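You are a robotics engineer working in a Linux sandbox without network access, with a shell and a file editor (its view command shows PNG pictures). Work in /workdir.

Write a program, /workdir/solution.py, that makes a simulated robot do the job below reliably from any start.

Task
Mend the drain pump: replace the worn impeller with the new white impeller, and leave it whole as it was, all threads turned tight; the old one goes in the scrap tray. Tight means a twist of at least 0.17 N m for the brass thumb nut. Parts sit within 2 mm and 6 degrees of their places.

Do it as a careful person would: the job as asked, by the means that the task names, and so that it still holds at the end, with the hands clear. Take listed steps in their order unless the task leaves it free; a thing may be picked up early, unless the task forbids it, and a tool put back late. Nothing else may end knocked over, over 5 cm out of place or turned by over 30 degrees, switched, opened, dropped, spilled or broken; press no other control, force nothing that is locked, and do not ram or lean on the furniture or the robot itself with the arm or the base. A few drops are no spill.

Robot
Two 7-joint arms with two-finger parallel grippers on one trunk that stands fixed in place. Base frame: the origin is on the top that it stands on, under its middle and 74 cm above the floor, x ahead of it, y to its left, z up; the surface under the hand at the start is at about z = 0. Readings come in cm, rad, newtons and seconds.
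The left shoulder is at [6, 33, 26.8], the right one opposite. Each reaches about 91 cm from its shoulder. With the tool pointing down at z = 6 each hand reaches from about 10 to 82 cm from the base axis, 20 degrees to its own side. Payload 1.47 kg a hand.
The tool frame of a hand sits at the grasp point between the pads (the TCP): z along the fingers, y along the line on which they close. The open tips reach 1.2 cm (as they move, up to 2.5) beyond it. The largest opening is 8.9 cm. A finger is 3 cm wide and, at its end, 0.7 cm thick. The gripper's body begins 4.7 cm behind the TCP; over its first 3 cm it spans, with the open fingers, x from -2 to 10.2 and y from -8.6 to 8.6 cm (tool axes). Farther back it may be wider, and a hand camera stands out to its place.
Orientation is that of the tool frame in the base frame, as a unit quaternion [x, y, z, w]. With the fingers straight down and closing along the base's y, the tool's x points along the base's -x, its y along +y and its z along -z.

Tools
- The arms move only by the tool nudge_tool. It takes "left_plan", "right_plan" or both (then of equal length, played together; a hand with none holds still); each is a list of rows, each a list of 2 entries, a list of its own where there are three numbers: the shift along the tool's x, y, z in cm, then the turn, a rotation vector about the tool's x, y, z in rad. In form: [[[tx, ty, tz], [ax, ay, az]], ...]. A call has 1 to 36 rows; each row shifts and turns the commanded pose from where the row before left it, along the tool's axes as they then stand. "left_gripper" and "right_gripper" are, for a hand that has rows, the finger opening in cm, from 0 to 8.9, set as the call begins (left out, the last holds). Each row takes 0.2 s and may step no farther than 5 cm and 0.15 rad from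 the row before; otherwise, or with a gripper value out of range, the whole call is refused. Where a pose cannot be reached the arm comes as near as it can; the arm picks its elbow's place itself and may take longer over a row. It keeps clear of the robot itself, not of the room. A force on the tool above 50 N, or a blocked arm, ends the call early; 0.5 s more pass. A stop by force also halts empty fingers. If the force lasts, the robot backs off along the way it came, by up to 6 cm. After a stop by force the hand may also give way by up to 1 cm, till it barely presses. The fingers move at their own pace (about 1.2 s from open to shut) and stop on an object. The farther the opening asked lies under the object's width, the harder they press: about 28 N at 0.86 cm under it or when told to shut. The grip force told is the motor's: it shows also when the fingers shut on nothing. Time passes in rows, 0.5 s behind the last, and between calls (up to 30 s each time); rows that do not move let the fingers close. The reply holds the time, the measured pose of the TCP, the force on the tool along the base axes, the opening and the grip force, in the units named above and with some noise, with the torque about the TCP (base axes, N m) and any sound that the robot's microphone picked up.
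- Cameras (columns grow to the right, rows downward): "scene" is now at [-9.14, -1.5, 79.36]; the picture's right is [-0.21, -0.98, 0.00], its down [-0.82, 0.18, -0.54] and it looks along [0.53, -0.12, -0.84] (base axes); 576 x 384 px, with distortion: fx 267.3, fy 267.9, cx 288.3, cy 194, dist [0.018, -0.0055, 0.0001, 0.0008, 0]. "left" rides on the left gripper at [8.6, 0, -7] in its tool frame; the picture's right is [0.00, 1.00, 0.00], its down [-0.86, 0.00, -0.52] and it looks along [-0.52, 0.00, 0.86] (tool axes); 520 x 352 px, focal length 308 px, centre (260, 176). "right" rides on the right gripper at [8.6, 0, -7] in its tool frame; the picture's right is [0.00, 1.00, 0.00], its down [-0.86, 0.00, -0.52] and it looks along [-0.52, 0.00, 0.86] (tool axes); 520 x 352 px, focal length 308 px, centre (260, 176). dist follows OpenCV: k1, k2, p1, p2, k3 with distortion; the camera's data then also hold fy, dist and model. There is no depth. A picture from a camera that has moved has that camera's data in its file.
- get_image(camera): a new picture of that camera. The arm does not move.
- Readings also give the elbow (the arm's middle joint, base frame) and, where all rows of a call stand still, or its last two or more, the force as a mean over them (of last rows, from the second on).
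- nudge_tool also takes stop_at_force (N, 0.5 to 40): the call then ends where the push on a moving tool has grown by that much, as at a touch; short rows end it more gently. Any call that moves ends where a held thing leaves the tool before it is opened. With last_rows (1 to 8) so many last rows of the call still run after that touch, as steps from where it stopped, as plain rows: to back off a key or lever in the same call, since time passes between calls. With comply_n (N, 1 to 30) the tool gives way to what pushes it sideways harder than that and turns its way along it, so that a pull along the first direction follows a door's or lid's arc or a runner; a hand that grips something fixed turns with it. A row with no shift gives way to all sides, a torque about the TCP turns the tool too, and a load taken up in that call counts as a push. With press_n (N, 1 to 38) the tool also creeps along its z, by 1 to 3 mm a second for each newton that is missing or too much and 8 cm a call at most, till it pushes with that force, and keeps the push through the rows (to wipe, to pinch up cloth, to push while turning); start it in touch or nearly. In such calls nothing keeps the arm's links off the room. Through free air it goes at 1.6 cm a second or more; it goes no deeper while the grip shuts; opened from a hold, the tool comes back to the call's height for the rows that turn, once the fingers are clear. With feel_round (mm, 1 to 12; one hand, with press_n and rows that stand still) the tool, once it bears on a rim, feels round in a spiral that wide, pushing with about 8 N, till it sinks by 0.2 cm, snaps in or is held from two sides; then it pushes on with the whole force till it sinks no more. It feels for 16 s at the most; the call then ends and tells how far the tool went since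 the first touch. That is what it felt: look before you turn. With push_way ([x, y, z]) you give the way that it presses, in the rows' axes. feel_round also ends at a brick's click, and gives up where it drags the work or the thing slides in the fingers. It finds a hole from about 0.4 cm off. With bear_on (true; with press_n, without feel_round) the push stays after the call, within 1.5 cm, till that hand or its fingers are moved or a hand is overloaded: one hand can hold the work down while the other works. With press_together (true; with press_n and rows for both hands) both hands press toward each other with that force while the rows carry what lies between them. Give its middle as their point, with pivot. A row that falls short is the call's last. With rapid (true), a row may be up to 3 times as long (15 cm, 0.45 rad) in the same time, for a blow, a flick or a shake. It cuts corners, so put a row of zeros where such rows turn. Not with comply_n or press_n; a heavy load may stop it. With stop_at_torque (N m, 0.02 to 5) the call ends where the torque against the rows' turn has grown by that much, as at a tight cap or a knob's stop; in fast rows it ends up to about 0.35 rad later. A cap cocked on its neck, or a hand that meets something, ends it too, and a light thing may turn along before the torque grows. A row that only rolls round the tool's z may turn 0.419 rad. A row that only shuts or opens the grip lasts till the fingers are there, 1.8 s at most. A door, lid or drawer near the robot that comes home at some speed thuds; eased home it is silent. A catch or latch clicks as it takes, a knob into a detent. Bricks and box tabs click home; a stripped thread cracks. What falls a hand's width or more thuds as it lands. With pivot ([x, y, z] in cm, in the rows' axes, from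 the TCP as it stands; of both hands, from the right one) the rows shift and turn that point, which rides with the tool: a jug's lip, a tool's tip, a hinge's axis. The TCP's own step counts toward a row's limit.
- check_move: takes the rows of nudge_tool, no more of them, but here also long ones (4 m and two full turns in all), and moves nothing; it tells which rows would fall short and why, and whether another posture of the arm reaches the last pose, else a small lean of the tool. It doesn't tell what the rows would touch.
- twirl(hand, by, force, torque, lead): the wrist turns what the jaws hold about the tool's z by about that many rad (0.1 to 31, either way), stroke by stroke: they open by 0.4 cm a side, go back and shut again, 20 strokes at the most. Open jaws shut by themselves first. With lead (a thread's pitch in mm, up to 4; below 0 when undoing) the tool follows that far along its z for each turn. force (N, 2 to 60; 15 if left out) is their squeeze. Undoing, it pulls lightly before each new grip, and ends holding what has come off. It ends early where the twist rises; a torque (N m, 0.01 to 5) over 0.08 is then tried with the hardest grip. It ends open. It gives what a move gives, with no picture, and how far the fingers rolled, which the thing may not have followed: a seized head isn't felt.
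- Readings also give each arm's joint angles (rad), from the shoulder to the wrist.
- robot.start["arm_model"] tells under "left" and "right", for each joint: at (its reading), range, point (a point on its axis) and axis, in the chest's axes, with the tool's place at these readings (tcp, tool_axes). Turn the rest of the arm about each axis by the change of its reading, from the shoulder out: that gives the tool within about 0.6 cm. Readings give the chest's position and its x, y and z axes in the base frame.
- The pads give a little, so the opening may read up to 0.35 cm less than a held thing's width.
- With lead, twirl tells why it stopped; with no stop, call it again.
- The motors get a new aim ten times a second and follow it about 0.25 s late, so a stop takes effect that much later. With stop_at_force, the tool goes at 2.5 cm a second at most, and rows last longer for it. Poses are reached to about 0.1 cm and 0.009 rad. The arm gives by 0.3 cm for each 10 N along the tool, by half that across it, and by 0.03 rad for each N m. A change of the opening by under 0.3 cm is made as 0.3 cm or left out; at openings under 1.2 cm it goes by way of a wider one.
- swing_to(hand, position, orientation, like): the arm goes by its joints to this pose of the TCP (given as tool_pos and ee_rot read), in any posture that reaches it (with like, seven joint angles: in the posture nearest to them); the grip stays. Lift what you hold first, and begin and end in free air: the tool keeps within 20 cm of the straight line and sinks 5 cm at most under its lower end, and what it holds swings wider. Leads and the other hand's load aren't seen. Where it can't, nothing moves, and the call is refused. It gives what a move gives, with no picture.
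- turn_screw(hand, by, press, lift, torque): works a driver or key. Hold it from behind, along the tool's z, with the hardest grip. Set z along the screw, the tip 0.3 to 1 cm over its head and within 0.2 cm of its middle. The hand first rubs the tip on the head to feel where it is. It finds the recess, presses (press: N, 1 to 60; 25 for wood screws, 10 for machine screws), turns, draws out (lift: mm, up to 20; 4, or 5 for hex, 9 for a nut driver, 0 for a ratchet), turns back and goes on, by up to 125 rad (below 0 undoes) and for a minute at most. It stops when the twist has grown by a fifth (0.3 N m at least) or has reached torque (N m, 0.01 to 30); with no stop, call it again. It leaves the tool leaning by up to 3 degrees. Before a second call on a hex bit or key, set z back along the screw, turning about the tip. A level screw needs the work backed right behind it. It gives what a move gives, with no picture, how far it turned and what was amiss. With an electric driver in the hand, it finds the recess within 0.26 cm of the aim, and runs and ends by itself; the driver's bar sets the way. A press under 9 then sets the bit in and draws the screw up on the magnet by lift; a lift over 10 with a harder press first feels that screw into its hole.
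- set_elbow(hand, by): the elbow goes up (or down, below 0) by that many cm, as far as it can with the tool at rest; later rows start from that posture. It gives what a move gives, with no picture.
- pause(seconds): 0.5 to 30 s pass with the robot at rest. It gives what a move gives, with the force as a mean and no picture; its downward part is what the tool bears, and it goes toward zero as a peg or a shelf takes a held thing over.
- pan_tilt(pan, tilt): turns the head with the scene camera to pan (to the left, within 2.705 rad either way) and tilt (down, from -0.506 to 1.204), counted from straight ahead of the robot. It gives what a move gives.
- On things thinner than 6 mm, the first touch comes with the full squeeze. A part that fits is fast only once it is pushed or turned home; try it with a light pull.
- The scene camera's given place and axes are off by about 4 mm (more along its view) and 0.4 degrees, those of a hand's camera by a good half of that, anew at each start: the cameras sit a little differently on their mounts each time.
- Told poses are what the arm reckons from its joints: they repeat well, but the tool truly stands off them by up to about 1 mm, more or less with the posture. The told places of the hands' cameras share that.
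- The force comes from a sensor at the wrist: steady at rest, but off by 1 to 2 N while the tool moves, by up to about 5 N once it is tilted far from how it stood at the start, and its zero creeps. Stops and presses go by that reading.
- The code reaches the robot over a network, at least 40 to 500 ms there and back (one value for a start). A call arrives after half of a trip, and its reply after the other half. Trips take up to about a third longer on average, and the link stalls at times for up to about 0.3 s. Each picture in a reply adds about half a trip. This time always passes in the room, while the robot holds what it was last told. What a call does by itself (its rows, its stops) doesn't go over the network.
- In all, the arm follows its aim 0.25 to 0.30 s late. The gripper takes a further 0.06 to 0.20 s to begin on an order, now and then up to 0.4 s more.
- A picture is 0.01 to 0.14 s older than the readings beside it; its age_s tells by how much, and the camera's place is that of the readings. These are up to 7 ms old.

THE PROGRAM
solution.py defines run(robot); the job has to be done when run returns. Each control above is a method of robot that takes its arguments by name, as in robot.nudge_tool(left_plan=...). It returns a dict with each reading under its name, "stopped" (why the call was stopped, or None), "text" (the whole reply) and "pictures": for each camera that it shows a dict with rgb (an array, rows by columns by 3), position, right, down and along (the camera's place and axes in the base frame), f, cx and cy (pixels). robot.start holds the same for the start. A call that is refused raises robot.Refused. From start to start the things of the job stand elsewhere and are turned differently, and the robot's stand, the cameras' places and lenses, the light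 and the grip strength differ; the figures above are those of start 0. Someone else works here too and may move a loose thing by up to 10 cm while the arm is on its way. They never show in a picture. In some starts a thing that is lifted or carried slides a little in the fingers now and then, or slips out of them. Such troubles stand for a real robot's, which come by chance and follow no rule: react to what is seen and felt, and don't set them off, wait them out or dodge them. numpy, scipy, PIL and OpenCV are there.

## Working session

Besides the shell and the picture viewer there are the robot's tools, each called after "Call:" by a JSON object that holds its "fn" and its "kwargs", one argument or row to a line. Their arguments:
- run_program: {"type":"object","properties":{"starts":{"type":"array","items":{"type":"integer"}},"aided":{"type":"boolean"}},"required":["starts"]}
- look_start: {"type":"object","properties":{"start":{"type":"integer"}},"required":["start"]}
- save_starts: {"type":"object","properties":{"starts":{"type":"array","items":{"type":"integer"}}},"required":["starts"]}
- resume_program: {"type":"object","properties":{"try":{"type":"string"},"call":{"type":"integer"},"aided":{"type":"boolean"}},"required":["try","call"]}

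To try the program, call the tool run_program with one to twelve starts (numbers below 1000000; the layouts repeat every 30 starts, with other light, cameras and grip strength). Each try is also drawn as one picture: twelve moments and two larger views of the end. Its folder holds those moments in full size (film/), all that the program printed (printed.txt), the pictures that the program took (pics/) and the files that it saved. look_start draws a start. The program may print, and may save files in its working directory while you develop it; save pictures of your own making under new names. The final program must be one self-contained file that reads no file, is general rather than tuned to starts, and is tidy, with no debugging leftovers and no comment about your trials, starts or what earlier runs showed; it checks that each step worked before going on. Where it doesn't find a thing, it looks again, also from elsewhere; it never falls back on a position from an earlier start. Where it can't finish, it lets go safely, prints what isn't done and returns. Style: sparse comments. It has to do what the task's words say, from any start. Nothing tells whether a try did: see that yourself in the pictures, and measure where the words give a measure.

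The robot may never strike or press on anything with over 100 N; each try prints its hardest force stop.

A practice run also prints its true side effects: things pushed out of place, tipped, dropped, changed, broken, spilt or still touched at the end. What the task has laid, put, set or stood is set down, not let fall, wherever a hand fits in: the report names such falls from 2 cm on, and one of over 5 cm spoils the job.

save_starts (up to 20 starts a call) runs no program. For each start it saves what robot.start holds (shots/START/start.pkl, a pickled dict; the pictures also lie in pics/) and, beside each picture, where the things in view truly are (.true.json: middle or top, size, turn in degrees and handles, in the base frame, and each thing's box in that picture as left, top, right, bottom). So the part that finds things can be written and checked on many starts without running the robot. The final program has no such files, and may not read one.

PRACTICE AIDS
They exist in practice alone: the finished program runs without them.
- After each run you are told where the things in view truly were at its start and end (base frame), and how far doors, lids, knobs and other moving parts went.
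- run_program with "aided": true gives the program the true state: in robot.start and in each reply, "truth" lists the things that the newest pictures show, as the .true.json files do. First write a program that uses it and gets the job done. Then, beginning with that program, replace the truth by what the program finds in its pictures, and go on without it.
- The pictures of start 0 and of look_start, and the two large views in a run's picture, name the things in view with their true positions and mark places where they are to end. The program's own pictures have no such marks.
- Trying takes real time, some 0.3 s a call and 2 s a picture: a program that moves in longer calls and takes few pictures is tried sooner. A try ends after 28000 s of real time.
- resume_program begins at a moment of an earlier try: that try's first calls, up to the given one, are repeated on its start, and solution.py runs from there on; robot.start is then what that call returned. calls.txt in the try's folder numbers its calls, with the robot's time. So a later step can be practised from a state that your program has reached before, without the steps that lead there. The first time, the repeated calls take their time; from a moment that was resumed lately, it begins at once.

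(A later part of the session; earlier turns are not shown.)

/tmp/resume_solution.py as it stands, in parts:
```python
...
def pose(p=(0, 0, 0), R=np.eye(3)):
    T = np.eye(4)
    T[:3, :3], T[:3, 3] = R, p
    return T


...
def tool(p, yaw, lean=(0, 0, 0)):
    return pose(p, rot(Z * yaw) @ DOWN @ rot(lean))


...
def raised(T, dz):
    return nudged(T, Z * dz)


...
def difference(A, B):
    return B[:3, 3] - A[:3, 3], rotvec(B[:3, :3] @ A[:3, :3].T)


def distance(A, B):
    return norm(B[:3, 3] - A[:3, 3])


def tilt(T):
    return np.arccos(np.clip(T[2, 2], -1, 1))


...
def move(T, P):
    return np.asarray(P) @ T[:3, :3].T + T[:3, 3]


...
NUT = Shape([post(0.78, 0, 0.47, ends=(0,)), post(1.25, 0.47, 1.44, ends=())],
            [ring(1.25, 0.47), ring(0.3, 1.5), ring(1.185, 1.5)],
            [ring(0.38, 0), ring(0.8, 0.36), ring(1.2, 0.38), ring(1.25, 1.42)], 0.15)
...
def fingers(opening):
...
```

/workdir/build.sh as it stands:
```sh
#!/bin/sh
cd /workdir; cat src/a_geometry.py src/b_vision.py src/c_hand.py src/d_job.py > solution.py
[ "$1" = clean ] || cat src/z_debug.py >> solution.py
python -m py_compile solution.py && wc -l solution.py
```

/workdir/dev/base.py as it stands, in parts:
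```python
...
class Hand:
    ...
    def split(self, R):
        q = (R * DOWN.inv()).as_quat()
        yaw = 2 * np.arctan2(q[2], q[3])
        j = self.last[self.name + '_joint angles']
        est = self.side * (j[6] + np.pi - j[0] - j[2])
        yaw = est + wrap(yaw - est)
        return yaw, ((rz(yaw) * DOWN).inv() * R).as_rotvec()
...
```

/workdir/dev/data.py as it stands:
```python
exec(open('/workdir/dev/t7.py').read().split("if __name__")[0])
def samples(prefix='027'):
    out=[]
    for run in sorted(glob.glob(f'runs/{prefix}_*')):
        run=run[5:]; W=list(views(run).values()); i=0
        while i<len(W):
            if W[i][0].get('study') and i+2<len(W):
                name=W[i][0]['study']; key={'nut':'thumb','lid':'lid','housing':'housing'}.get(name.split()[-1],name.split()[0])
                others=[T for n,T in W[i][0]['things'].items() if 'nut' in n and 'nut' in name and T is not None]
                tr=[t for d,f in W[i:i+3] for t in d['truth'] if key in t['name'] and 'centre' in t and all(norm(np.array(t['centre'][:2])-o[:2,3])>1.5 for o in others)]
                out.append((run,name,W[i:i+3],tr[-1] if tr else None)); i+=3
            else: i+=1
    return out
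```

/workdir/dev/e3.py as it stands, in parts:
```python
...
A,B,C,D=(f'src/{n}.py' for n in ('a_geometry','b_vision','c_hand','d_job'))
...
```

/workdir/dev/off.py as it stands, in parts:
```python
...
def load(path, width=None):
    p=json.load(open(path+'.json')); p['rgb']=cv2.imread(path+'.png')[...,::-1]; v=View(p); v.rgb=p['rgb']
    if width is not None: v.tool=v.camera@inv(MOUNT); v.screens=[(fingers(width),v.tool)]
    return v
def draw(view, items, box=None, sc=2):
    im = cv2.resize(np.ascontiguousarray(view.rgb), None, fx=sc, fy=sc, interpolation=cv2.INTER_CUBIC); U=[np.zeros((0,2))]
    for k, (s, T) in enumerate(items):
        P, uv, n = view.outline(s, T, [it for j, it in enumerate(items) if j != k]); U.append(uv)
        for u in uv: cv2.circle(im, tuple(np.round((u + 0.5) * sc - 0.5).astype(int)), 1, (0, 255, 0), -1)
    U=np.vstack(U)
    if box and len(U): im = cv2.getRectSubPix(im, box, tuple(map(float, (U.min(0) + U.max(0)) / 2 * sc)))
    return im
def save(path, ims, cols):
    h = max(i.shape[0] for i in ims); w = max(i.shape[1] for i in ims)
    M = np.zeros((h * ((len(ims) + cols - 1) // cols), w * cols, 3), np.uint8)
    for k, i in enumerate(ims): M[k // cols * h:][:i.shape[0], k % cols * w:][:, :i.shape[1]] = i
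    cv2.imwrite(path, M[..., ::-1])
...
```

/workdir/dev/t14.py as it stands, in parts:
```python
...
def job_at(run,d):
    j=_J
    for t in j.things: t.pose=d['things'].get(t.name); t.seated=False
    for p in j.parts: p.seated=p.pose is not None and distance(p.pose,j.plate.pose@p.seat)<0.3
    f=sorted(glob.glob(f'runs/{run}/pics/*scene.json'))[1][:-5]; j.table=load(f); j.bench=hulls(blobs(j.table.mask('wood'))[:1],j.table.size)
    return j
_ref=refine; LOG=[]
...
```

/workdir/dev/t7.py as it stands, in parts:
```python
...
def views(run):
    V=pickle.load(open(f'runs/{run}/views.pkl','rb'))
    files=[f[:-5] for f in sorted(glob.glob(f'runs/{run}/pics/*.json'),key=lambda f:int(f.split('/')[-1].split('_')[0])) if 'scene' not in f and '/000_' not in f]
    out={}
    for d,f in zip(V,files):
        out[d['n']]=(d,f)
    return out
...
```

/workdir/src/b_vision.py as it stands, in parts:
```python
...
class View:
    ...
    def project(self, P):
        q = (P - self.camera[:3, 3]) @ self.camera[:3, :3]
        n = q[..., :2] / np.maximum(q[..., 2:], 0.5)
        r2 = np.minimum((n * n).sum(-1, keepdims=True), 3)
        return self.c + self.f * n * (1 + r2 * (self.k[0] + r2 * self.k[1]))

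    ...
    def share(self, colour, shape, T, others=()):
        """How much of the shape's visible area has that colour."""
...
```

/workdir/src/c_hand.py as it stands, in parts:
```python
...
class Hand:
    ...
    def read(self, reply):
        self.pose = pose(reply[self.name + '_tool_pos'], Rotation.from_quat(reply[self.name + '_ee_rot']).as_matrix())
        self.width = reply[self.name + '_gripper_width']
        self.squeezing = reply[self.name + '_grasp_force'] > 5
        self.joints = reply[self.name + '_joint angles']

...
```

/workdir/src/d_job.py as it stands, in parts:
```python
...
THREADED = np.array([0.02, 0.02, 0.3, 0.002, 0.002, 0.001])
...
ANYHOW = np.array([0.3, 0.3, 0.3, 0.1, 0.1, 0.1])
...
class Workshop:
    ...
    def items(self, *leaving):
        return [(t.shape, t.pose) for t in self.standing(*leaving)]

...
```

View /workdir/runs/043_start96/film.png

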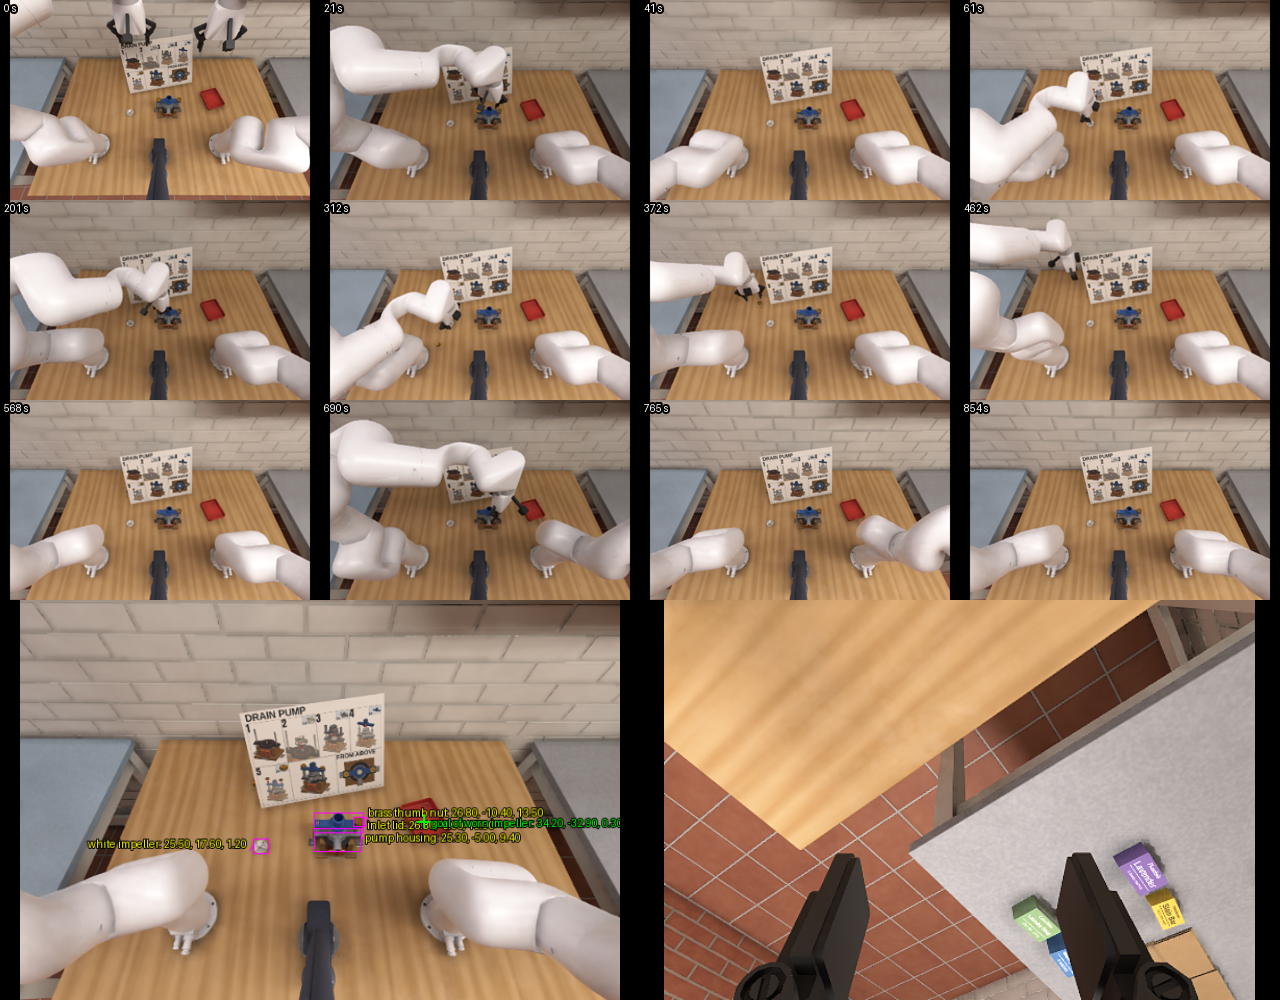

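```bash
cd /workdir && awk '{printf "%s:%s:%s ", $1, $2, substr($4,1,5)}' runs/043_start96/calls.txt | cut -c1-3600; echo; ls runs/043_start96/pics | grep png | tr '\n' ' ' | cut -c1-1500; cat dev/show.py; cat dev/mkresume.py
```

```text
1:5.5:nudge 2:6.5:set_e 3:10.9:nudge 4:12.1:pan_t 5:12.2:get_i 6:13.9:set_e 7:20.6:nudge 8:20.6:get_i 9:24.7:nudge 10:24.8:get_i 11:28.2:nudge 12:28.3:get_i 13:31.6:nudge 14:31.7:get_i 15:35.4:set_e 16:41.0:nudge 17:42.1:pan_t 18:42.2:get_i 19:44.1:set_e 20:48.7:nudge 21:48.8:get_i 22:52.2:nudge 23:52.3:get_i 24:53.7:set_e 25:57.1:nudge 26:57.2:get_i 27:58.3:set_e 28:61.5:nudge 29:61.6:get_i 30:66.8:check 31:68.2:set_e 32:70.2:nudge 33:70.2:get_i 34:71.4:nudge 35:73.7:nudge 36:73.8:get_i 37:136.5:twirl 38:137.4:nudge 39:137.5:get_i 40:138.5:nudge 41:200.8:twirl 42:201.7:nudge 43:201.8:get_i 44:202.8:nudge 45:263.2:twirl 46:265.1:nudge 47:266.2:set_e 48:266.4:get_i 49:267.7:check 50:272.6:nudge 51:273.9:nudge 52:277.0:nudge 53:279.8:nudge 54:279.9:get_i 55:283.1:nudge 56:283.2:get_i 57:286.5:nudge 58:286.6:get_i 59:289.8:nudge 60:289.9:get_i 61:291.3:set_e 62:294.2:nudge 63:294.4:get_i 64:295.6:set_e 65:298.8:nudge 66:298.9:get_i 67:300.2:set_e 68:304.0:nudge 69:304.1:get_i 70:305.2:set_e 71:309.0:nudge 72:309.1:get_i 73:312.3:check 74:313.6:set_e 75:319.1:nudge 76:319.2:get_i 77:320.4:nudge 78:322.7:nudge 79:322.8:get_i 80:325.9:nudge 81:326.4:check 82:327.4:nudge 83:327.6:get_i 84:328.7:nudge 85:331.0:nudge 86:331.1:get_i 87:332.6:nudge 88:334.9:nudge 89:335.0:get_i 90:336.5:check 91:341.0:nudge 92:341.1:get_i 93:342.4:nudge 94:343.7:nudge 95:346.8:nudge 96:350.4:nudge 97:350.5:get_i 98:353.7:nudge 99:353.9:get_i 100:357.1:nudge 101:357.2:get_i 102:360.5:nudge 103:360.6:get_i 104:362.1:set_e 105:363.8:nudge 106:363.9:get_i 107:367.9:nudge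 108:368.0:get_i 109:371.7:nudge 110:371.8:get_i 111:375.4:nudge 112:375.6:get_i 113:379.0:check 114:382.0:nudge 115:382.1:get_i 116:383.2:nudge 117:385.6:nudge 118:385.7:get_i 119:388.8:nudge 120:392.0:nudge 121:392.1:get_i 122:395.4:nudge 123:395.5:get_i 124:398.7:nudge 125:398.8:get_i 126:402.1:nudge 127:402.2:get_i 128:404.7:nudge 129:404.8:get_i 130:408.2:nudge 131:408.3:get_i 132:411.4:nudge 133:411.5:get_i 134:415.5:nudge 135:415.7:get_i 136:418.9:check 137:421.5:nudge 138:421.6:get_i 139:422.8:nudge 140:425.0:nudge 141:425.1:get_i 142:426.7:nudge 143:429.1:nudge 144:429.2:get_i 145:430.6:check 146:434.1:nudge 147:435.4:nudge 148:438.4:nudge 149:445.3:nudge 150:445.4:get_i 151:446.9:set_e 152:450.0:nudge 153:450.1:get_i 154:453.4:nudge 155:453.5:get_i 156:454.9:set_e 157:458.0:nudge 158:458.1:get_i 159:459.4:set_e 160:461.5:nudge 161:461.6:get_i 162:465.2:nudge 163:465.3:get_i 164:469.4:nudge 165:469.5:get_i 166:473.4:nudge 167:473.5:get_i 168:477.9:nudge 169:479.0:pan_t 170:479.1:get_i 171:481.0:set_e 172:486.0:nudge 173:486.1:get_i 174:487.4:set_e 175:490.5:nudge 176:490.6:get_i 177:492.1:set_e 178:495.3:nudge 179:495.4:get_i 180:498.6:nudge 181:498.7:get_i 182:500.8:set_e 183:501.9:nudge 184:502.0:get_i 185:505.3:nudge 186:505.4:get_i 187:508.6:nudge 188:508.7:get_i 189:512.0:nudge 190:512.1:get_i 191:514.3:nudge 192:514.4:get_i 193:517.7:nudge 194:517.8:get_i 195:521.1:nudge 196:521.2:get_i 197:524.4:nudge 198:524.5:get_i 199:527.0:nudge 200:527.1:get_i 201:530.4:nudge 202:530.5:get_i 203:531.9:set_e 204:535.2:nudge 205:535.3:get_i 206:536.6:set_e 207:539.8:nudge 208:539.9:get_i 209:541.3:set_e 210:547.0:nudge 211:550.2:nudge 212:550.3:get_i 213:553.6:nudge 214:553.7:get_i 215:556.9:nudge 216:557.0:get_i 217:558.4:set_e 218:561.5:nudge 219:561.6:get_i 220:562.8:set_e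 221:568.4:nudge 222:569.9:set_e 223:573.9:nudge 224:574.0:get_i 225:577.4:nudge 226:577.5:get_i 227:580.8:nudge 228:580.9:get_i 229:584.3:nudge 230:584.4:get_i 231:590.9:nudge 232:592.1:pan_t 233:592.2:get_i 234:593.4:set_e 23

000_left.png 000_right.png 000_scene.png 007_scene.png 011_left.png 013_left.png 016_left.png 018_left.png 024_scene.png 028_left.png 030_left.png 034_left.png 038_left.png 043_left.png 047_left.png 051_left.png 056_left.png 062_left.png 069_left.png 071_left.png 073_left.png 075_left.png 078_left.png 082_left.png 085_left.png 088_left.png 093_left.png 096_left.png 100_left.png 104_left.png 107_left.png 110_left.png 116_left.png 118_left.png 120_left.png 122_left.png 125_left.png 127_left.png 130_left.png 132_left.png 135_left.png 138_left.png 142_left.png 144_left.png 146_left.png 148_left.png 150_left.png 152_left.png 154_left.png 157_left.png 160_left.png 163_left.png 166_left.png 173_left.png 176_left.png 178_left.png 181_left.png 184_left.png 187_left.png 189_left.png 191_left.png 194_scene.png 197_right.png 200_right.png 203_right.png 205_right.png 208_right.png 211_right.png 213_right.png 215_right.png 217_right.png 219_right.png 221_right.png 223_right.png 225_right.png 227_right.png 231_right.png 234_right.png 238_left.png 240_left.png 242_left.png 245_left.png 251_right.png 253_right.png 255_right.png 257_right.png 260_scene.png 264_left.png 266_left.png 268_left.png 271_left.png 274_left.png 276_left.png 278_left.png 281_left.png 284_left.png 286_left.png 288_left.png 290_left.png 293_scene.png 296_left.png 298_left.png 300_left.png 302_left.png 304_left.png 306_left.png 308_left.png 310_left.png 313_left.png 316_left.png 318_left.png 320_left.png 322_left.png 325_
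# show.py out run:n run:n ... : recorded hand views with the model drawn in
exec(open('/workdir/dev/t14.py').read().split("if __name__=='__main__'")[0])
ims=[]
for a in sys.argv[2:]:
    run,n=a.split(':'); W=views(run); n=min(k for k in W if k>=int(n)); d,f=W[n]; j=job_at(run,d); v=get(d,f)
    items=[(t.shape,t.pose) for t in j.things if t.pose is not None and t.name!=d['load']]+j.columns
    if d['load']: items.append((next(p for p in j.parts if p.name==d['load']).shape,d['tool']@d['held']))
    im=draw(v,items,None,1); cv2.putText(im,f'{run} {n}',(3,14),0,0.5,(255,0,255),2); ims.append(im)
save(sys.argv[1],ims,3)
# mkresume.py run:n:part-regex ... : solution.py that takes up the job's state at those calls and parks that part
exec(open('/workdir/dev/t14.py').read().split("if __name__=='__main__'")[0])
import os
S=[]
for a in sys.argv[1:]:
    run,n,name=a.split(':'); W=views(run); n=min(k for k in W if k>=int(n)); d,f=W[n]
    tr=[t['centre'] for t in d['truth'] if 'centre' in t and {'first':'thumb','second':'thumb'}.get(name,name) in t['name']]
    S.append(dict(tool=d['tool'].tolist(),hand=d['hand'],mount=(inv(d['tool'])@d['camera']).tolist(),things={k:None if T is None else T.tolist() for k,T in d['things'].items()},name=name))
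    print(run,'call',n,name,tr,d['load'])
os.system('./build.sh')
open('solution.py','a').write('''
_NDROPS = 0; _LIMIT = 1e9
_STATES = %r
def _run(robot):
    robot.start = dict(robot.start, pictures={c: robot.get_image(camera=c)['pictures'][c] for c in ('left', 'right')})
    job = Job(robot); _S['job'] = job
    hand = min(((h, s) for h in job.hands for s in _STATES if s['hand'] == h.name), key=lambda hs: distance(hs[0].pose, np.array(hs[1]['tool'])))
    hand, s = hand; job.hand = hand; hand.mount = np.array(s['mount'])
    for t in job.things: t.pose = None if s['things'].get(t.name) is None else np.array(s['things'][t.name]); t.seated = False
    for p in job.parts: p.seated = p.pose is not None and distance(p.pose, job.plate.pose @ p.seat) < 0.3
    hand.pump = job.plate.pose; part = next(p for p in job.parts if s['name'] in p.name); part.lose(hand.pose)
    job.table = job.overview(); job.bench = hulls(blobs(job.table.mask('wood'))[:1], job.table.size)
    global _LIMIT; _LIMIT = _S['t'] + 700
    try: job.attempt(lambda: job.transfer(part, job.scrap if part is job.worn else job.park)); print('Stopped: done')
    except Mishap as e: print('Stopped:', e)
'''%S)
```

```bash
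cd /workdir && cat > dev/sheet.py <<'EOF'
import sys, glob, cv2, numpy as np
run = sys.argv[1]; ims = []
for k in sys.argv[2:]:
    f = glob.glob(f'/workdir/runs/{run}/pics/{int(k):03d}_*.png')[0]; im = cv2.resize(cv2.imread(f), (520, 352)); cv2.putText(im, k, (3, 16), 0, 0.6, (255, 0, 255), 2); ims.append(im)
while len(ims) % 3: ims.append(ims[0] * 0)
cv2.imwrite('/workdir/v/x.png', np.vstack([np.hstack(ims[i:i + 3]) for i in range(0, len(ims), 3)]))
EOF
python dev/sheet.py 043_start96 62 93 96 100 104 107 110 135 138 160 163 166
```

```text
(no output)
```

View /workdir/v/x.png

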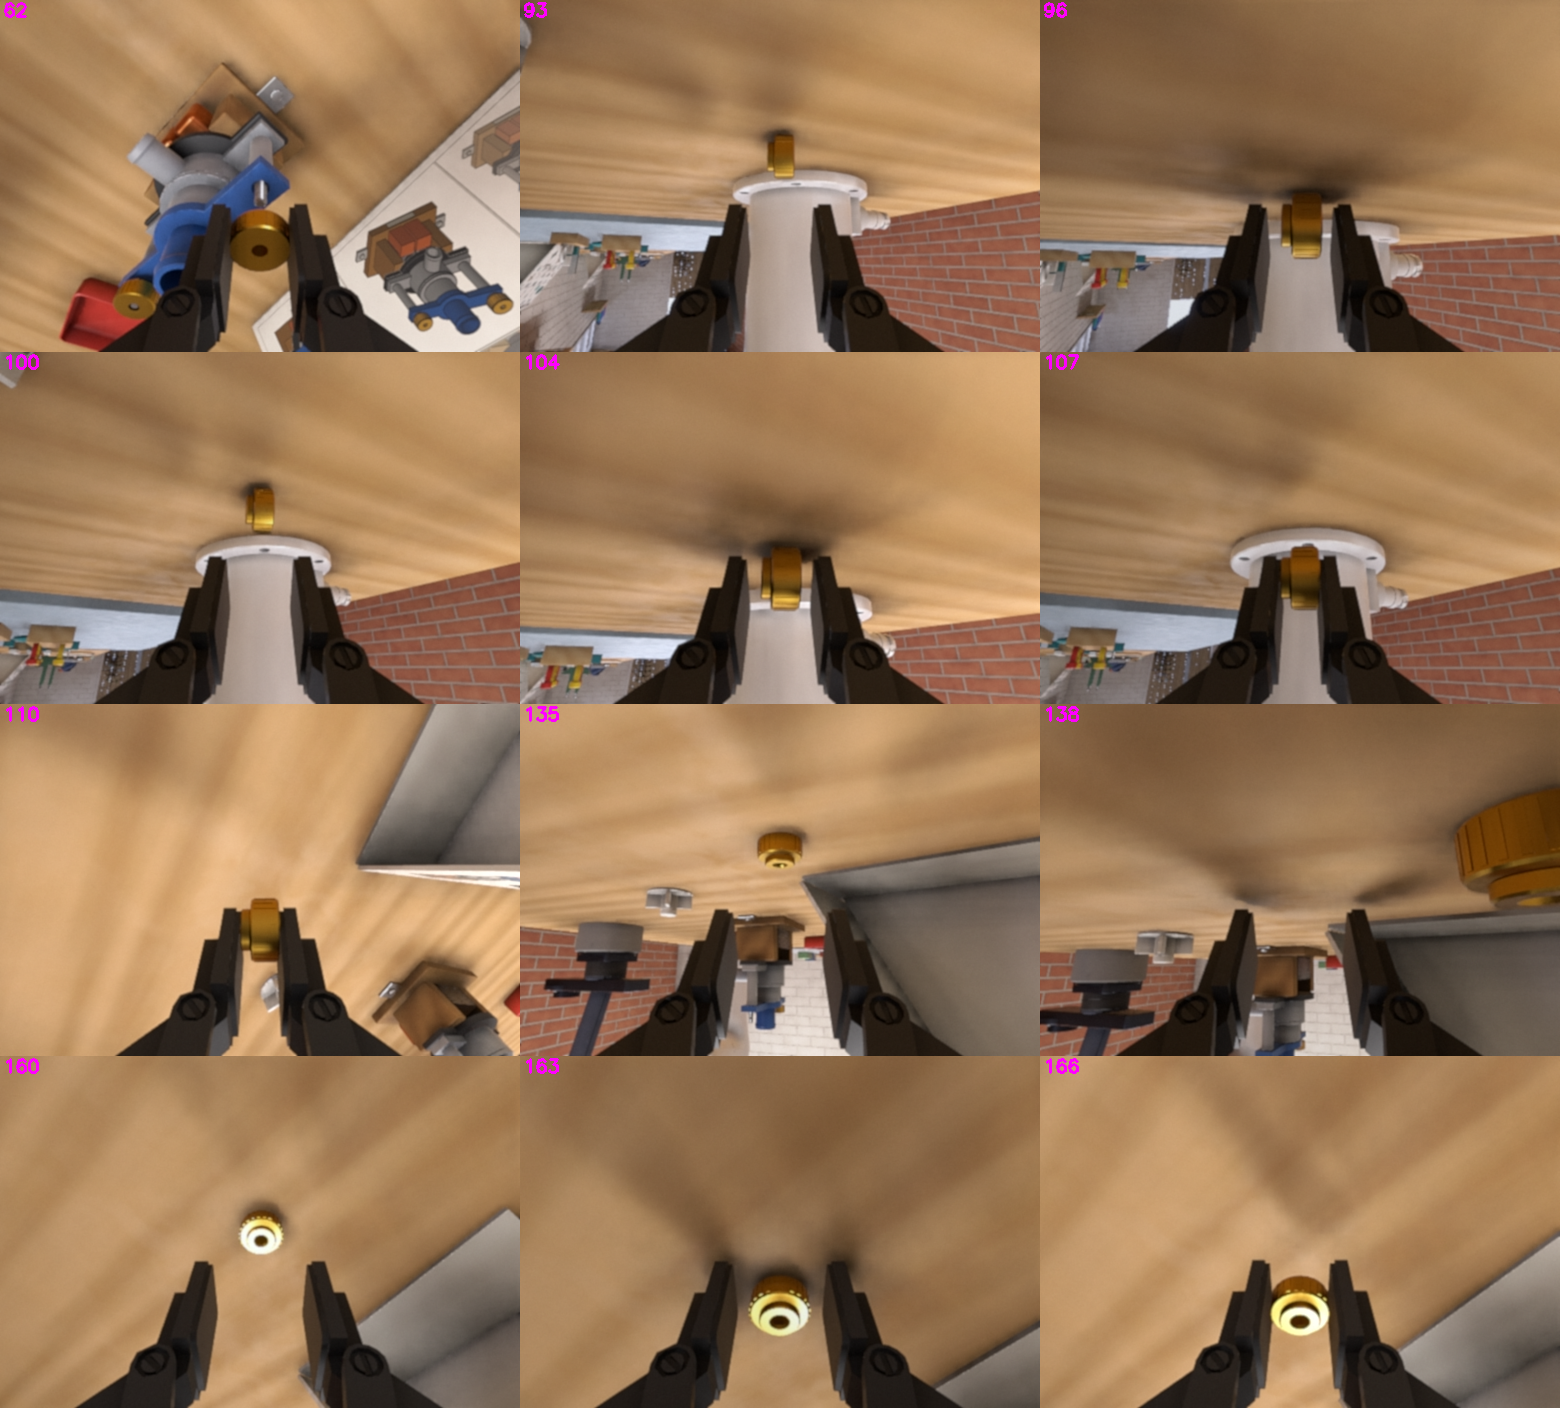

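```bash
cd /workdir && grep -B7 -A3 '^!! ' runs/044_start95/trace.txt | cut -c1-220 | head -30; echo ------; grep -B9 -A3 'thumb nut is not where' runs/044_start92/trace.txt | cut -c1-220 | head -30; echo; awk '{printf "%s:%s:%s ", $1, $2, substr($4,1,5)}' runs/043_start95/calls.txt | cut -c1-7500 | tr ' ' '\n' | awk -F: '$1>=30' | tr '\n' ' ' | sed 's/nudge/n/g; s/get_i/I/g; s/set_e/e/g; s/check/c/g; s/\.[0-9]:/:/g'
```

```text
     refine 0.84 [36.92, 0.04, 6.81] yaw 90.3 tilt 0.3 moved [0.01, 0.05, -0.0]
   now [36.91, -0.01, 6.81] yaw 90.0 tilt 0.0 [([36.8, 0.0, 7.9], -90.0, 0, [6.8, 9.1])]
== fetch housing t689
   grip right [43.98, 18.06, 6.01] [-0.0, -0.0, -0.0, 0.0] 4.4 cpu 0.2
#168 nudge r n13 {'right_gripper': 5.6000000000000005} t693 p[44.02, 18.07, 12.0] y-0.01 l[-0.0, 0.0] F[-0.2, -0.8, 0.4] w5.44 g0.0 j[0.6, 0.7, 0.5, 1.4, -0.3, 1.1, -2.0] 
#169 get_image {'camera': 'right'}
     refine 0.32 [44.27, 17.69, -0.0] yaw 0.0 tilt 0.1 moved [0.28, -0.37, -0.0]
!! recognise: the housing is not where it was [([43.4, 16.1, 2.6], -90.0, 0, [0.0, 5.2])]
Trying again: the housing is not where it was.
#170 nudge r n6 {'stop_at_force': 15} t696 p[44.07, 18.03, 18.04] y-0.01 l[-0.0, 0.0] F[0.1, -0.5, 0.2] w5.44 g0.0 j[0.6, 0.7, 0.5, 1.3, -0.3, 1.2, -2.0] 
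#171 set_e r n0 {'by': 20} t697 p[44.11, 18.01, 18.04] y-0.01 l[-0.0, 0.0] F[0.2, -0.3, 0.1] w5.44 g0.1 j[0.8, 0.6, 0.2, 1.3, -0.1, 1.2, -2.1] right hand out of reach, approached as far as the arm can: row 1
------
   grip left [20.07, -0.05, 2.82] [1.56, -0.0, -0.0, 0.0] 2.5 cpu 0.3
#249 nudge l n13 {'left_gripper': 3.7} t985 p[19.99, 0.11, 8.8] y1.56 l[0.0, -0.0] F[-0.3, 0.3, -0.2] w3.67 g0.2 j[1.4, -0.1, -0.2, 2.6, -0.0, 0.6, -0.4] 
#250 get_image {'camera': 'left'}
     refine 0.73 [20.02, -0.02, -0.0] yaw -90.5 tilt 0.0 moved [-0.04, 0.04, -0.0]
   recognised first thumb nut [20.02, -0.02, -0.0] yaw -90.5 tilt 0.0 [([20.1, 0.0, 0.8], 154.0, 0, [0.0, 1.5]), ([26.1, 6.0, 0.8], -89.0, 0, [0.0, 1.5])]
#251 nudge l n2  t987 p[20.03, -0.15, 5.84] y1.56 l[0.0, 0.0] F[-0.6, -0.3, -0.3] w3.67 g0.0 j[1.4, -0.0, -0.2, 2.6, -0.0, 0.5, -0.4] 
#252 nudge l n8 {'stop_at_force': 6} t990 p[20.01, -0.01, 2.86] y1.56 l[0.0, 0.0] F[-0.4, -0.1, -0.4] w3.67 g0.1 j[1.4, 0.1, -0.2, 2.7, 0.0, 0.4, -0.4] 
#253 get_image {'camera': 'left'}
     refine 0.05 [20.06, -0.33, -0.0] yaw -90.5 tilt 0.0 moved [0.04, -0.32, -0.0]
!! recognise: the first thumb nut is not where it was [([27.9, -0.9, 0.8], 158.0, 0, [0.0, 1.5]), ([26.1, 6.0, 0.8], -89.0, 0, [0.0, 1.5])]
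Trying again: the first thumb nut is not where it was.
#254 nudge l n6 {'stop_at_force': 15} t994 p[20.01, -0.03, 8.85] y1.57 l[0.0, 0.0] F[-0.5, -0.2, -0.2] w3.67 g0.1 j[1.3, -0.1, -0.2, 2.6, -0.0, 0.6, -0.4] 
== find first thumb nut t994
#255 nudge l n20 {'left_gripper': 7.0} t999 p[20.05, -0.03, 25.01] y-0.57 l[0.0, -0.0] F[-0.5, -0.3, -0.3] w7.0 g0.1 j[1.8, -0.5, -0.5, 2.4, -0.2, 1.2, -2.3] 

30:68:n 31:68:I 32:69:n 33:72:n 34:72:I 35:134:twirl 36:135:n 37:135:I 38:136:n 39:198:twirl 40:199:n 41:199:I 42:200:n 43:260:twirl 44:262:n 45:263:e 46:263:I 47:264:c 48:272:n 49:273:n 50:273:I 51:275:n 52:275:I 53:277:n 54:279:n 55:282:n 56:282:I 57:283:c 58:286:n 59:286:I 60:287:n 61:289:n 62:289:I 63:357:twirl 64:358:n 65:358:I 66:359:n 67:421:twirl 68:422:n 69:422:I 70:423:n 71:484:twirl 72:486:n 73:486:I 74:487:c 75:490:n 76:490:I 77:491:n 78:492:I 79:494:n 80:495:n 81:498:n 82:499:I 83:499:c 84:502:n 85:502:I 86:504:n 87:507:n 88:507:I 89:508:n 90:512:n 91:512:I 92:513:c 93:517:n 94:517:I 95:518:n 96:518:I 97:521:n 98:522:n 99:525:n 100:525:I 101:526:c 102:529:n 103:530:I 104:531:n 105:533:n 106:533:I 107:535:n 108:542:n 109:542:I 110:543:c 111:546:n 112:546:I 113:548:n 114:548:I 115:551:n 116:552:n 117:555:n 118:555:I 119:556:c 120:559:n 121:559:I 122:560:n 123:563:n 124:563:I 125:565:n 126:568:n 127:568:I 128:568:c 129:572:n 130:572:I 131:574:n 132:574:I 133:576:n 134:578:n 135:581:n 136:581:I 137:581:c 138:584:n 139:584:I 140:586:n 141:588:n 142:588:I 143:590:n 144:593:n 145:593:I 146:596:n 147:596:I 148:597:n 149:600:n 150:603:n 151:604:n 152:606:n 153:608:n 154:609:n 155:612:n 156:614:n 157:617:n 158:619:n 159:620:n 160:623:n 161:624:I 162:624:c 163:627:n 164:628:I 165:629:n 166:631:n 167:631:I 168:633:n 169:635:n 170:637:e 171:637:I 172:640:n 173:640:I 174:641:n 175:649:n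 176:650:n 177:653:n 178:653:I 179:653:c 180:657:n 181:657:I 182:658:n 183:660:n 184:661:I 185:662:n 186:664:n 187:664:I 188:668:n 189:668:I 190:669:n 191:673:n 192:675:n 193:678:n 194:678:I 195:678:c 196:681:n 197:681:I 198:682:n 199:685:n 200:685:I 201:688:n 202:691:n 203:691:I 204:694:n 205:694:I 206:698:n 207:698:I 208:701:n 209:701:I 210:708:n 211:709:e 212:715:n 213:715:I 214:718:n 215:718:I 216:722:n 217:722:I 218:725:n 219:725:I 220:728:n 221:729:I 222:730:e 223:733:n 224:733:I 225:736:n 226:736:I 227:740:n 228:740:I 229:743:c 230:745:e 231:747:n 232:747:I 233:748:n 234:750:n 235:750:I 236:752:n 237:754:n 238:754:I 239:757:n 240:757:I 241:759:n 242:761:n 243:762:n 244:763:n 245:763:I 246:764:n 247:826:twirl 248:827:n 249:827:I 250:828:n 251:890:twirl 252:891:n 253:891:I 254:892:n 255:928:twirl 256:929:n 257:929:I 258:930:n 259:933:n 260:934:n 261:938:n 262:939:n 263:942:n 264:942:I 265:943:c 266:948:n 267:948:I 268:949:n 269:951:n 270:951:I 271:953:n 272:955:n 273:955:I 274:958:n 275:958:I 276:960:n 277:962:n 278:963:n 279:964:n 280:964:I 281:965:n 282:1026:twirl 283:1027:n 284:1027:I 285:1031:n 286:1032:n 287:1032:I 288:1035:n 289:1035:I 290:1039:n 291:1039:I 292:1042:n 293:1042:I 294:1043:n 295:1043:I 296:1047:n 297:1047:I 298:1050:n 299:1050:I 300:1054:n 301:1054:I 302:1057:c 303:1058:n 304:1058:I 305:1059:n 306:1062:n 307:1062:I 308:1131:twirl 309:1132:n 310:1132:I 311:1133:n 312:1199:twirl 313:1200:n 314:1200:I 315:1203:n 316:1208:n 317:1208:I 318:1211:n 319:1211:I 320:1215:n 321:1215:I 322:1218:n 323:1218:I 324:1219:n 325:1220:I 326:1223:n 327:1223:I 328:1226:n 329:1226:I 330:1230:n 331:1230:I 332:1232:c 333:1234:n 334:1234:I 335:1235:n 336:1237:n 337:1238:I 338:1262:twirl 339:1264:n 340:1264:I 341:1270:n 342:1270:I 343:1271:n 344:1273:n 345:1274:n 346:1275:n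 347:1275:I 348:1279:n 349:1282:n 350:1283:I 351:1286:n 352:1286:I 353:1289:n 354:1289:I 355:1293:n 356:1293:I 357:1294:n 358:1294:I 359:1297:n 360:1298:I 361:1301:n 362:1301:I 363:1304:n 364:1304:I 365:1307:c 366:1309:n 367:1310:I 368:1313:n 369:1315:n 370:1315:I 371:1319:n 372:1319:I 373:1322:n 374:1322:I 375:1326:n 376:1326:I 377:1327:n 378:1327:I 379:1331:n 380:1331:I 381:1334:n 382:1334:I 383:1337:n 384:1338:I 385:1347:n 386:1347:c 387:1349:e 388:1354:n 389:1354:I 390:1356:n 391:1358:n 392:1358:I 393:1411:twirl 394:1413:n 395:1413:I 396:1418:n 397:1418:I 398:1419:n 399:1421:n 400:1423:n 401:1423:n 402:1424:I 403:1425:n 404:1491:twirl 405:1492:n 406:1492:I 407:1493:n 408:1555:twirl 409:1556:n 410:1556:I 411:1557:n 412:1604:twirl 413:1605:n 414:1605:I 415:1606:n 416:1608:n 417:1609:n 418:1613:n 419:1614:n 420:1617:n 421:1617:I 422:1622:n 
```

```bash
cd /workdir && cat > dev/sheet.py <<'EOF'
# sheet.py run call call ... : the pictures taken at those calls
import sys, glob, cv2, numpy as np
def pictures(run):
    calls = [int(l.split()[0]) for l in open(f'/workdir/runs/{run}/calls.txt') if 'get_image' in l]
    files = sorted((f for f in glob.glob(f'/workdir/runs/{run}/pics/*.png') if '/000_' not in f), key=lambda f: int(f.split('/')[-1].split('_')[0]))
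    return dict(zip(calls, files))
if __name__ == '__main__':
    P = pictures(sys.argv[1]); ims = []
    for k in sys.argv[2:]:
        im = cv2.resize(cv2.imread(P[int(k)]), (520, 352)); cv2.putText(im, k, (3, 16), 0, 0.6, (255, 0, 255), 2); ims.append(im)
    while len(ims) % 3: ims.append(ims[0] * 0)
    cv2.imwrite('/workdir/v/x.png', np.vstack([np.hstack(ims[i:i + 3]) for i in range(0, len(ims), 3)]))
EOF
python dev/sheet.py 043_start95 257 280 284 304 307 310 314 334 337 340 347 367; cat runs/043_start95/pics/011_*.json; sed -n 1,40p dev/t14.py | cut -c1-220
```

```text
{"position": [28.26, -1.94, 29.97], "right": [-0.2181, 0.9759, -0.0005], "down": [0.8347, 0.1868, 0.5182], "along": [0.5058, 0.1127, -0.8553], "f": 307.5, "cx": 260.0, "cy": 176.0, "age_s": 0.039}exec(open('/workdir/dev/data.py').read())
import time
class R:
    start=pickle.load(open('shots/2/start.pkl','rb'))
    def check_move(self,**k): return {'text':'every row is in reach'}
_J=Job(R())
def job_at(run,d):
    j=_J
    for t in j.things: t.pose=d['things'].get(t.name); t.seated=False
    for p in j.parts: p.seated=p.pose is not None and distance(p.pose,j.plate.pose@p.seat)<0.3
    f=sorted(glob.glob(f'runs/{run}/pics/*scene.json'))[1][:-5]; j.table=load(f); j.bench=hulls(blobs(j.table.mask('wood'))[:1],j.table.size)
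    return j
_ref=refine; LOG=[]
def refine(*a,**k):
    T,s=_ref(*a,**k); LOG.append((T,s)); return T,s
if __name__=='__main__':
  ims=[]
  for run,name,W,tr in samples():
    if not re.search(sys.argv[1],run+' '+name): continue
    j=job_at(run,W[0][0]); part=next(p for p in j.parts if p.name==name); V=[get(*w) for w in W]
    t=time.time(); C=j.clues(part,V); ok=False; LOG.clear()
    for k,c in enumerate(C[:3]):
        if j.identify(part,V,c): ok=True; break
    sc=[s for T,s in LOG if ok and distance(T,part.pose)<0.25 and abs(tilt(T)-tilt(part.pose))<0.1]
    print(run[9:],name,f'{time.time()-t:.0f}s',len(C),ok and (k,np.round(move(part.pose,Z*part.shape.height/2),1).tolist(),round(np.degrees(tilt(part.pose))),float(round(max(sc+[0]),2)),'rival',float(round(max([0]+[s for
    for v in V:
      im=draw(v,[(part.shape,part.pose)] if ok else [],None,1); cv2.putText(im,f"{run[9:]} {name[:5]} {ok}",(3,14),0,0.5,(255,0,255),2); ims.append(im)
  if len(ims)<22: save(sys.argv[2],ims,3)
```

View /workdir/v/x.png

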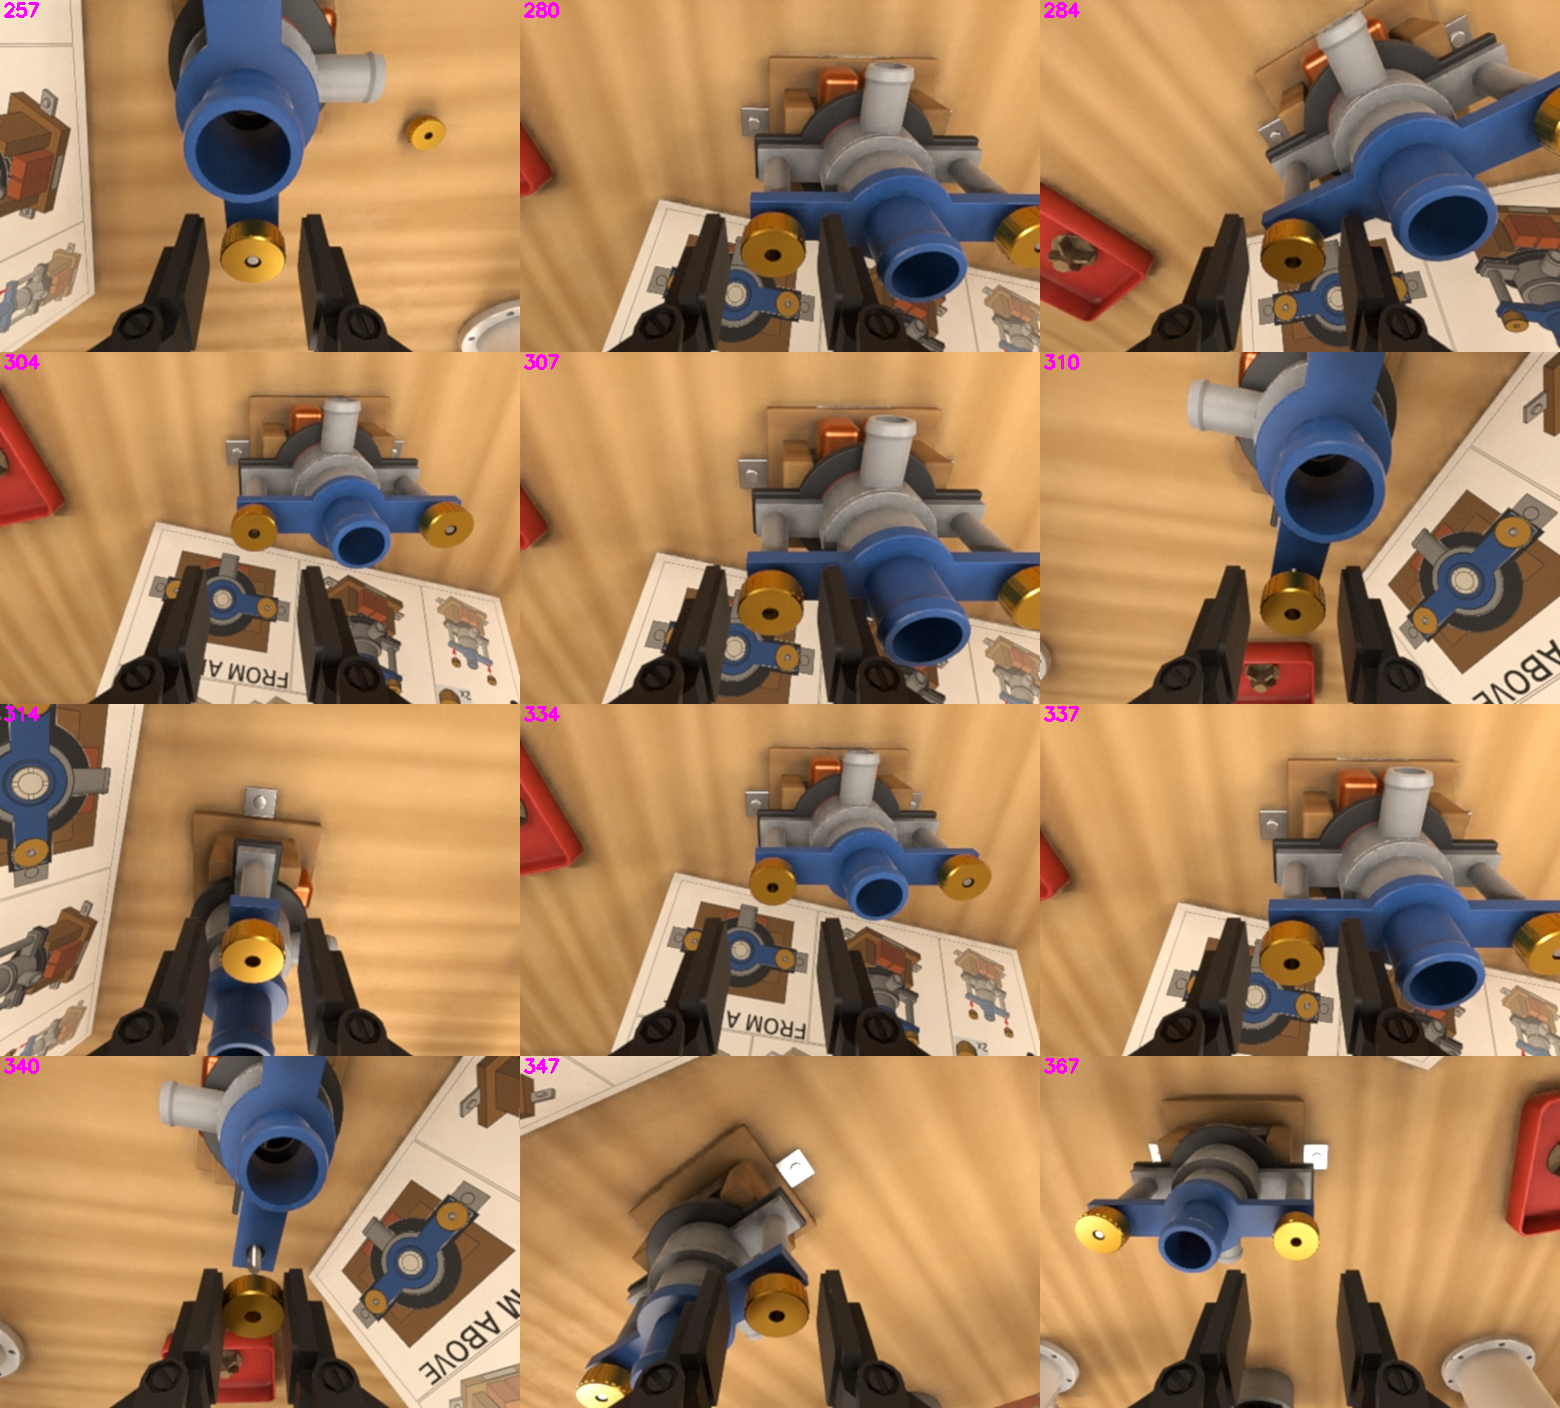

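```bash
cd /workdir && cat dev/data.py | cut -c1-200 | head -40; cat > dev/t24.py <<'EOF'
exec(open('/workdir/dev/t14.py').read().split("if __name__=='__main__'")[0])
sys.path.insert(0,'dev'); from sheet import pictures
P = pictures('043_start95'); W = views('044_start95')
hand = P[284].split('_')[-1][:-4]; print(hand)
d, f = [w for n, w in sorted(W.items()) if w[0]['hand'] == hand][-1]
nominal = inv(d['tool']) @ load(f).camera; mount = inv(d['tool']) @ d['camera']
j = job_at('044_start95', d); print('pump', j.plate.pose[:3,3], 'mount err', difference(nominal, mount))
ims = []
for n in (257, 280, 284, 304, 307, 310, 314, 334, 337, 347, 367):
    v = load(P[n][:-4]); v.tool = v.camera @ inv(nominal); v.camera = v.tool @ mount; v.screens = [(fingers(3.7), v.tool)]
    nut = min(j.nuts, key=lambda p: distance(v.tool, j.plate.pose @ p.seat)); others = j.items(nut)
    fits = [_ref([v], NUT, raised(j.plate.pose @ nut.seat, up), THREADED, others) for up in (0, 0.35, 0.7)]
    T, s = max(fits, key=lambda f: f[1]); A, t = _ref([v], NUT, T, ANYHOW, others)
    print(n, np.round(v.tool[:3,3],2), [(round(float(T[2,3]),2), round(float(s),2)) for T, s in fits], 'share', [round(v.share(c, NUT, T, others),2) for c in nut.colours], 'free', np.round(A[:3,3]-T[:3,3],2), round(np.degrees(tilt(A))), round(t,2))
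    im = draw(v, [(NUT, T)], None, 1); c = v.project(move(T, Z*0.7)).astype(int); y0 = min(max(c[1]-60,0),232); im = cv2.resize(im[y0:y0+120, c[0]-80:c[0]+80], None, fx=3, fy=3); cv2.putText(im, str(n), (3,14), 0, 0.5, (255,0,255), 2); ims.append(im)
save('v/x.png', ims, 3)
EOF
python dev/t24.py
```

```text
exec(open('/workdir/dev/t7.py').read().split("if __name__")[0])
def samples(prefix='027'):
    out=[]
    for run in sorted(glob.glob(f'runs/{prefix}_*')):
        run=run[5:]; W=list(views(run).values()); i=0
        while i<len(W):
            if W[i][0].get('study') and i+2<len(W):
                name=W[i][0]['study']; key={'nut':'thumb','lid':'lid','housing':'housing'}.get(name.split()[-1],name.split()[0])
                others=[T for n,T in W[i][0]['things'].items() if 'nut' in n and 'nut' in name and T is not None]
                tr=[t for d,f in W[i:i+3] for t in d['truth'] if key in t['name'] and 'centre' in t and all(norm(np.array(t['centre'][:2])-o[:2,3])>1.5 for o in others)]
                out.append((run,name,W[i:i+3],tr[-1] if tr else None)); i+=3
            else: i+=1
    return out
leftTraceback (most recent call last):
  File "/workdir/dev/t24.py", line 5, in <module>
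    d, f = [w for n, w in sorted(W.items()) if w[0]['hand'] == hand][-1]
           ~~~~~~~~~~~~~~~~~~~~~~~~~~~~~~~~~~~~~~~~~~~~~~~~~~~~~~~~~^^^^
IndexError: list index out of range
```

Call:
{"fn": "save_starts", "kwargs": {
  "starts": [95]
}}

```text
shots/95: start.pkl, pics/000_scene.true.json, pics/000_right.true.json, pics/000_left.true.json
```

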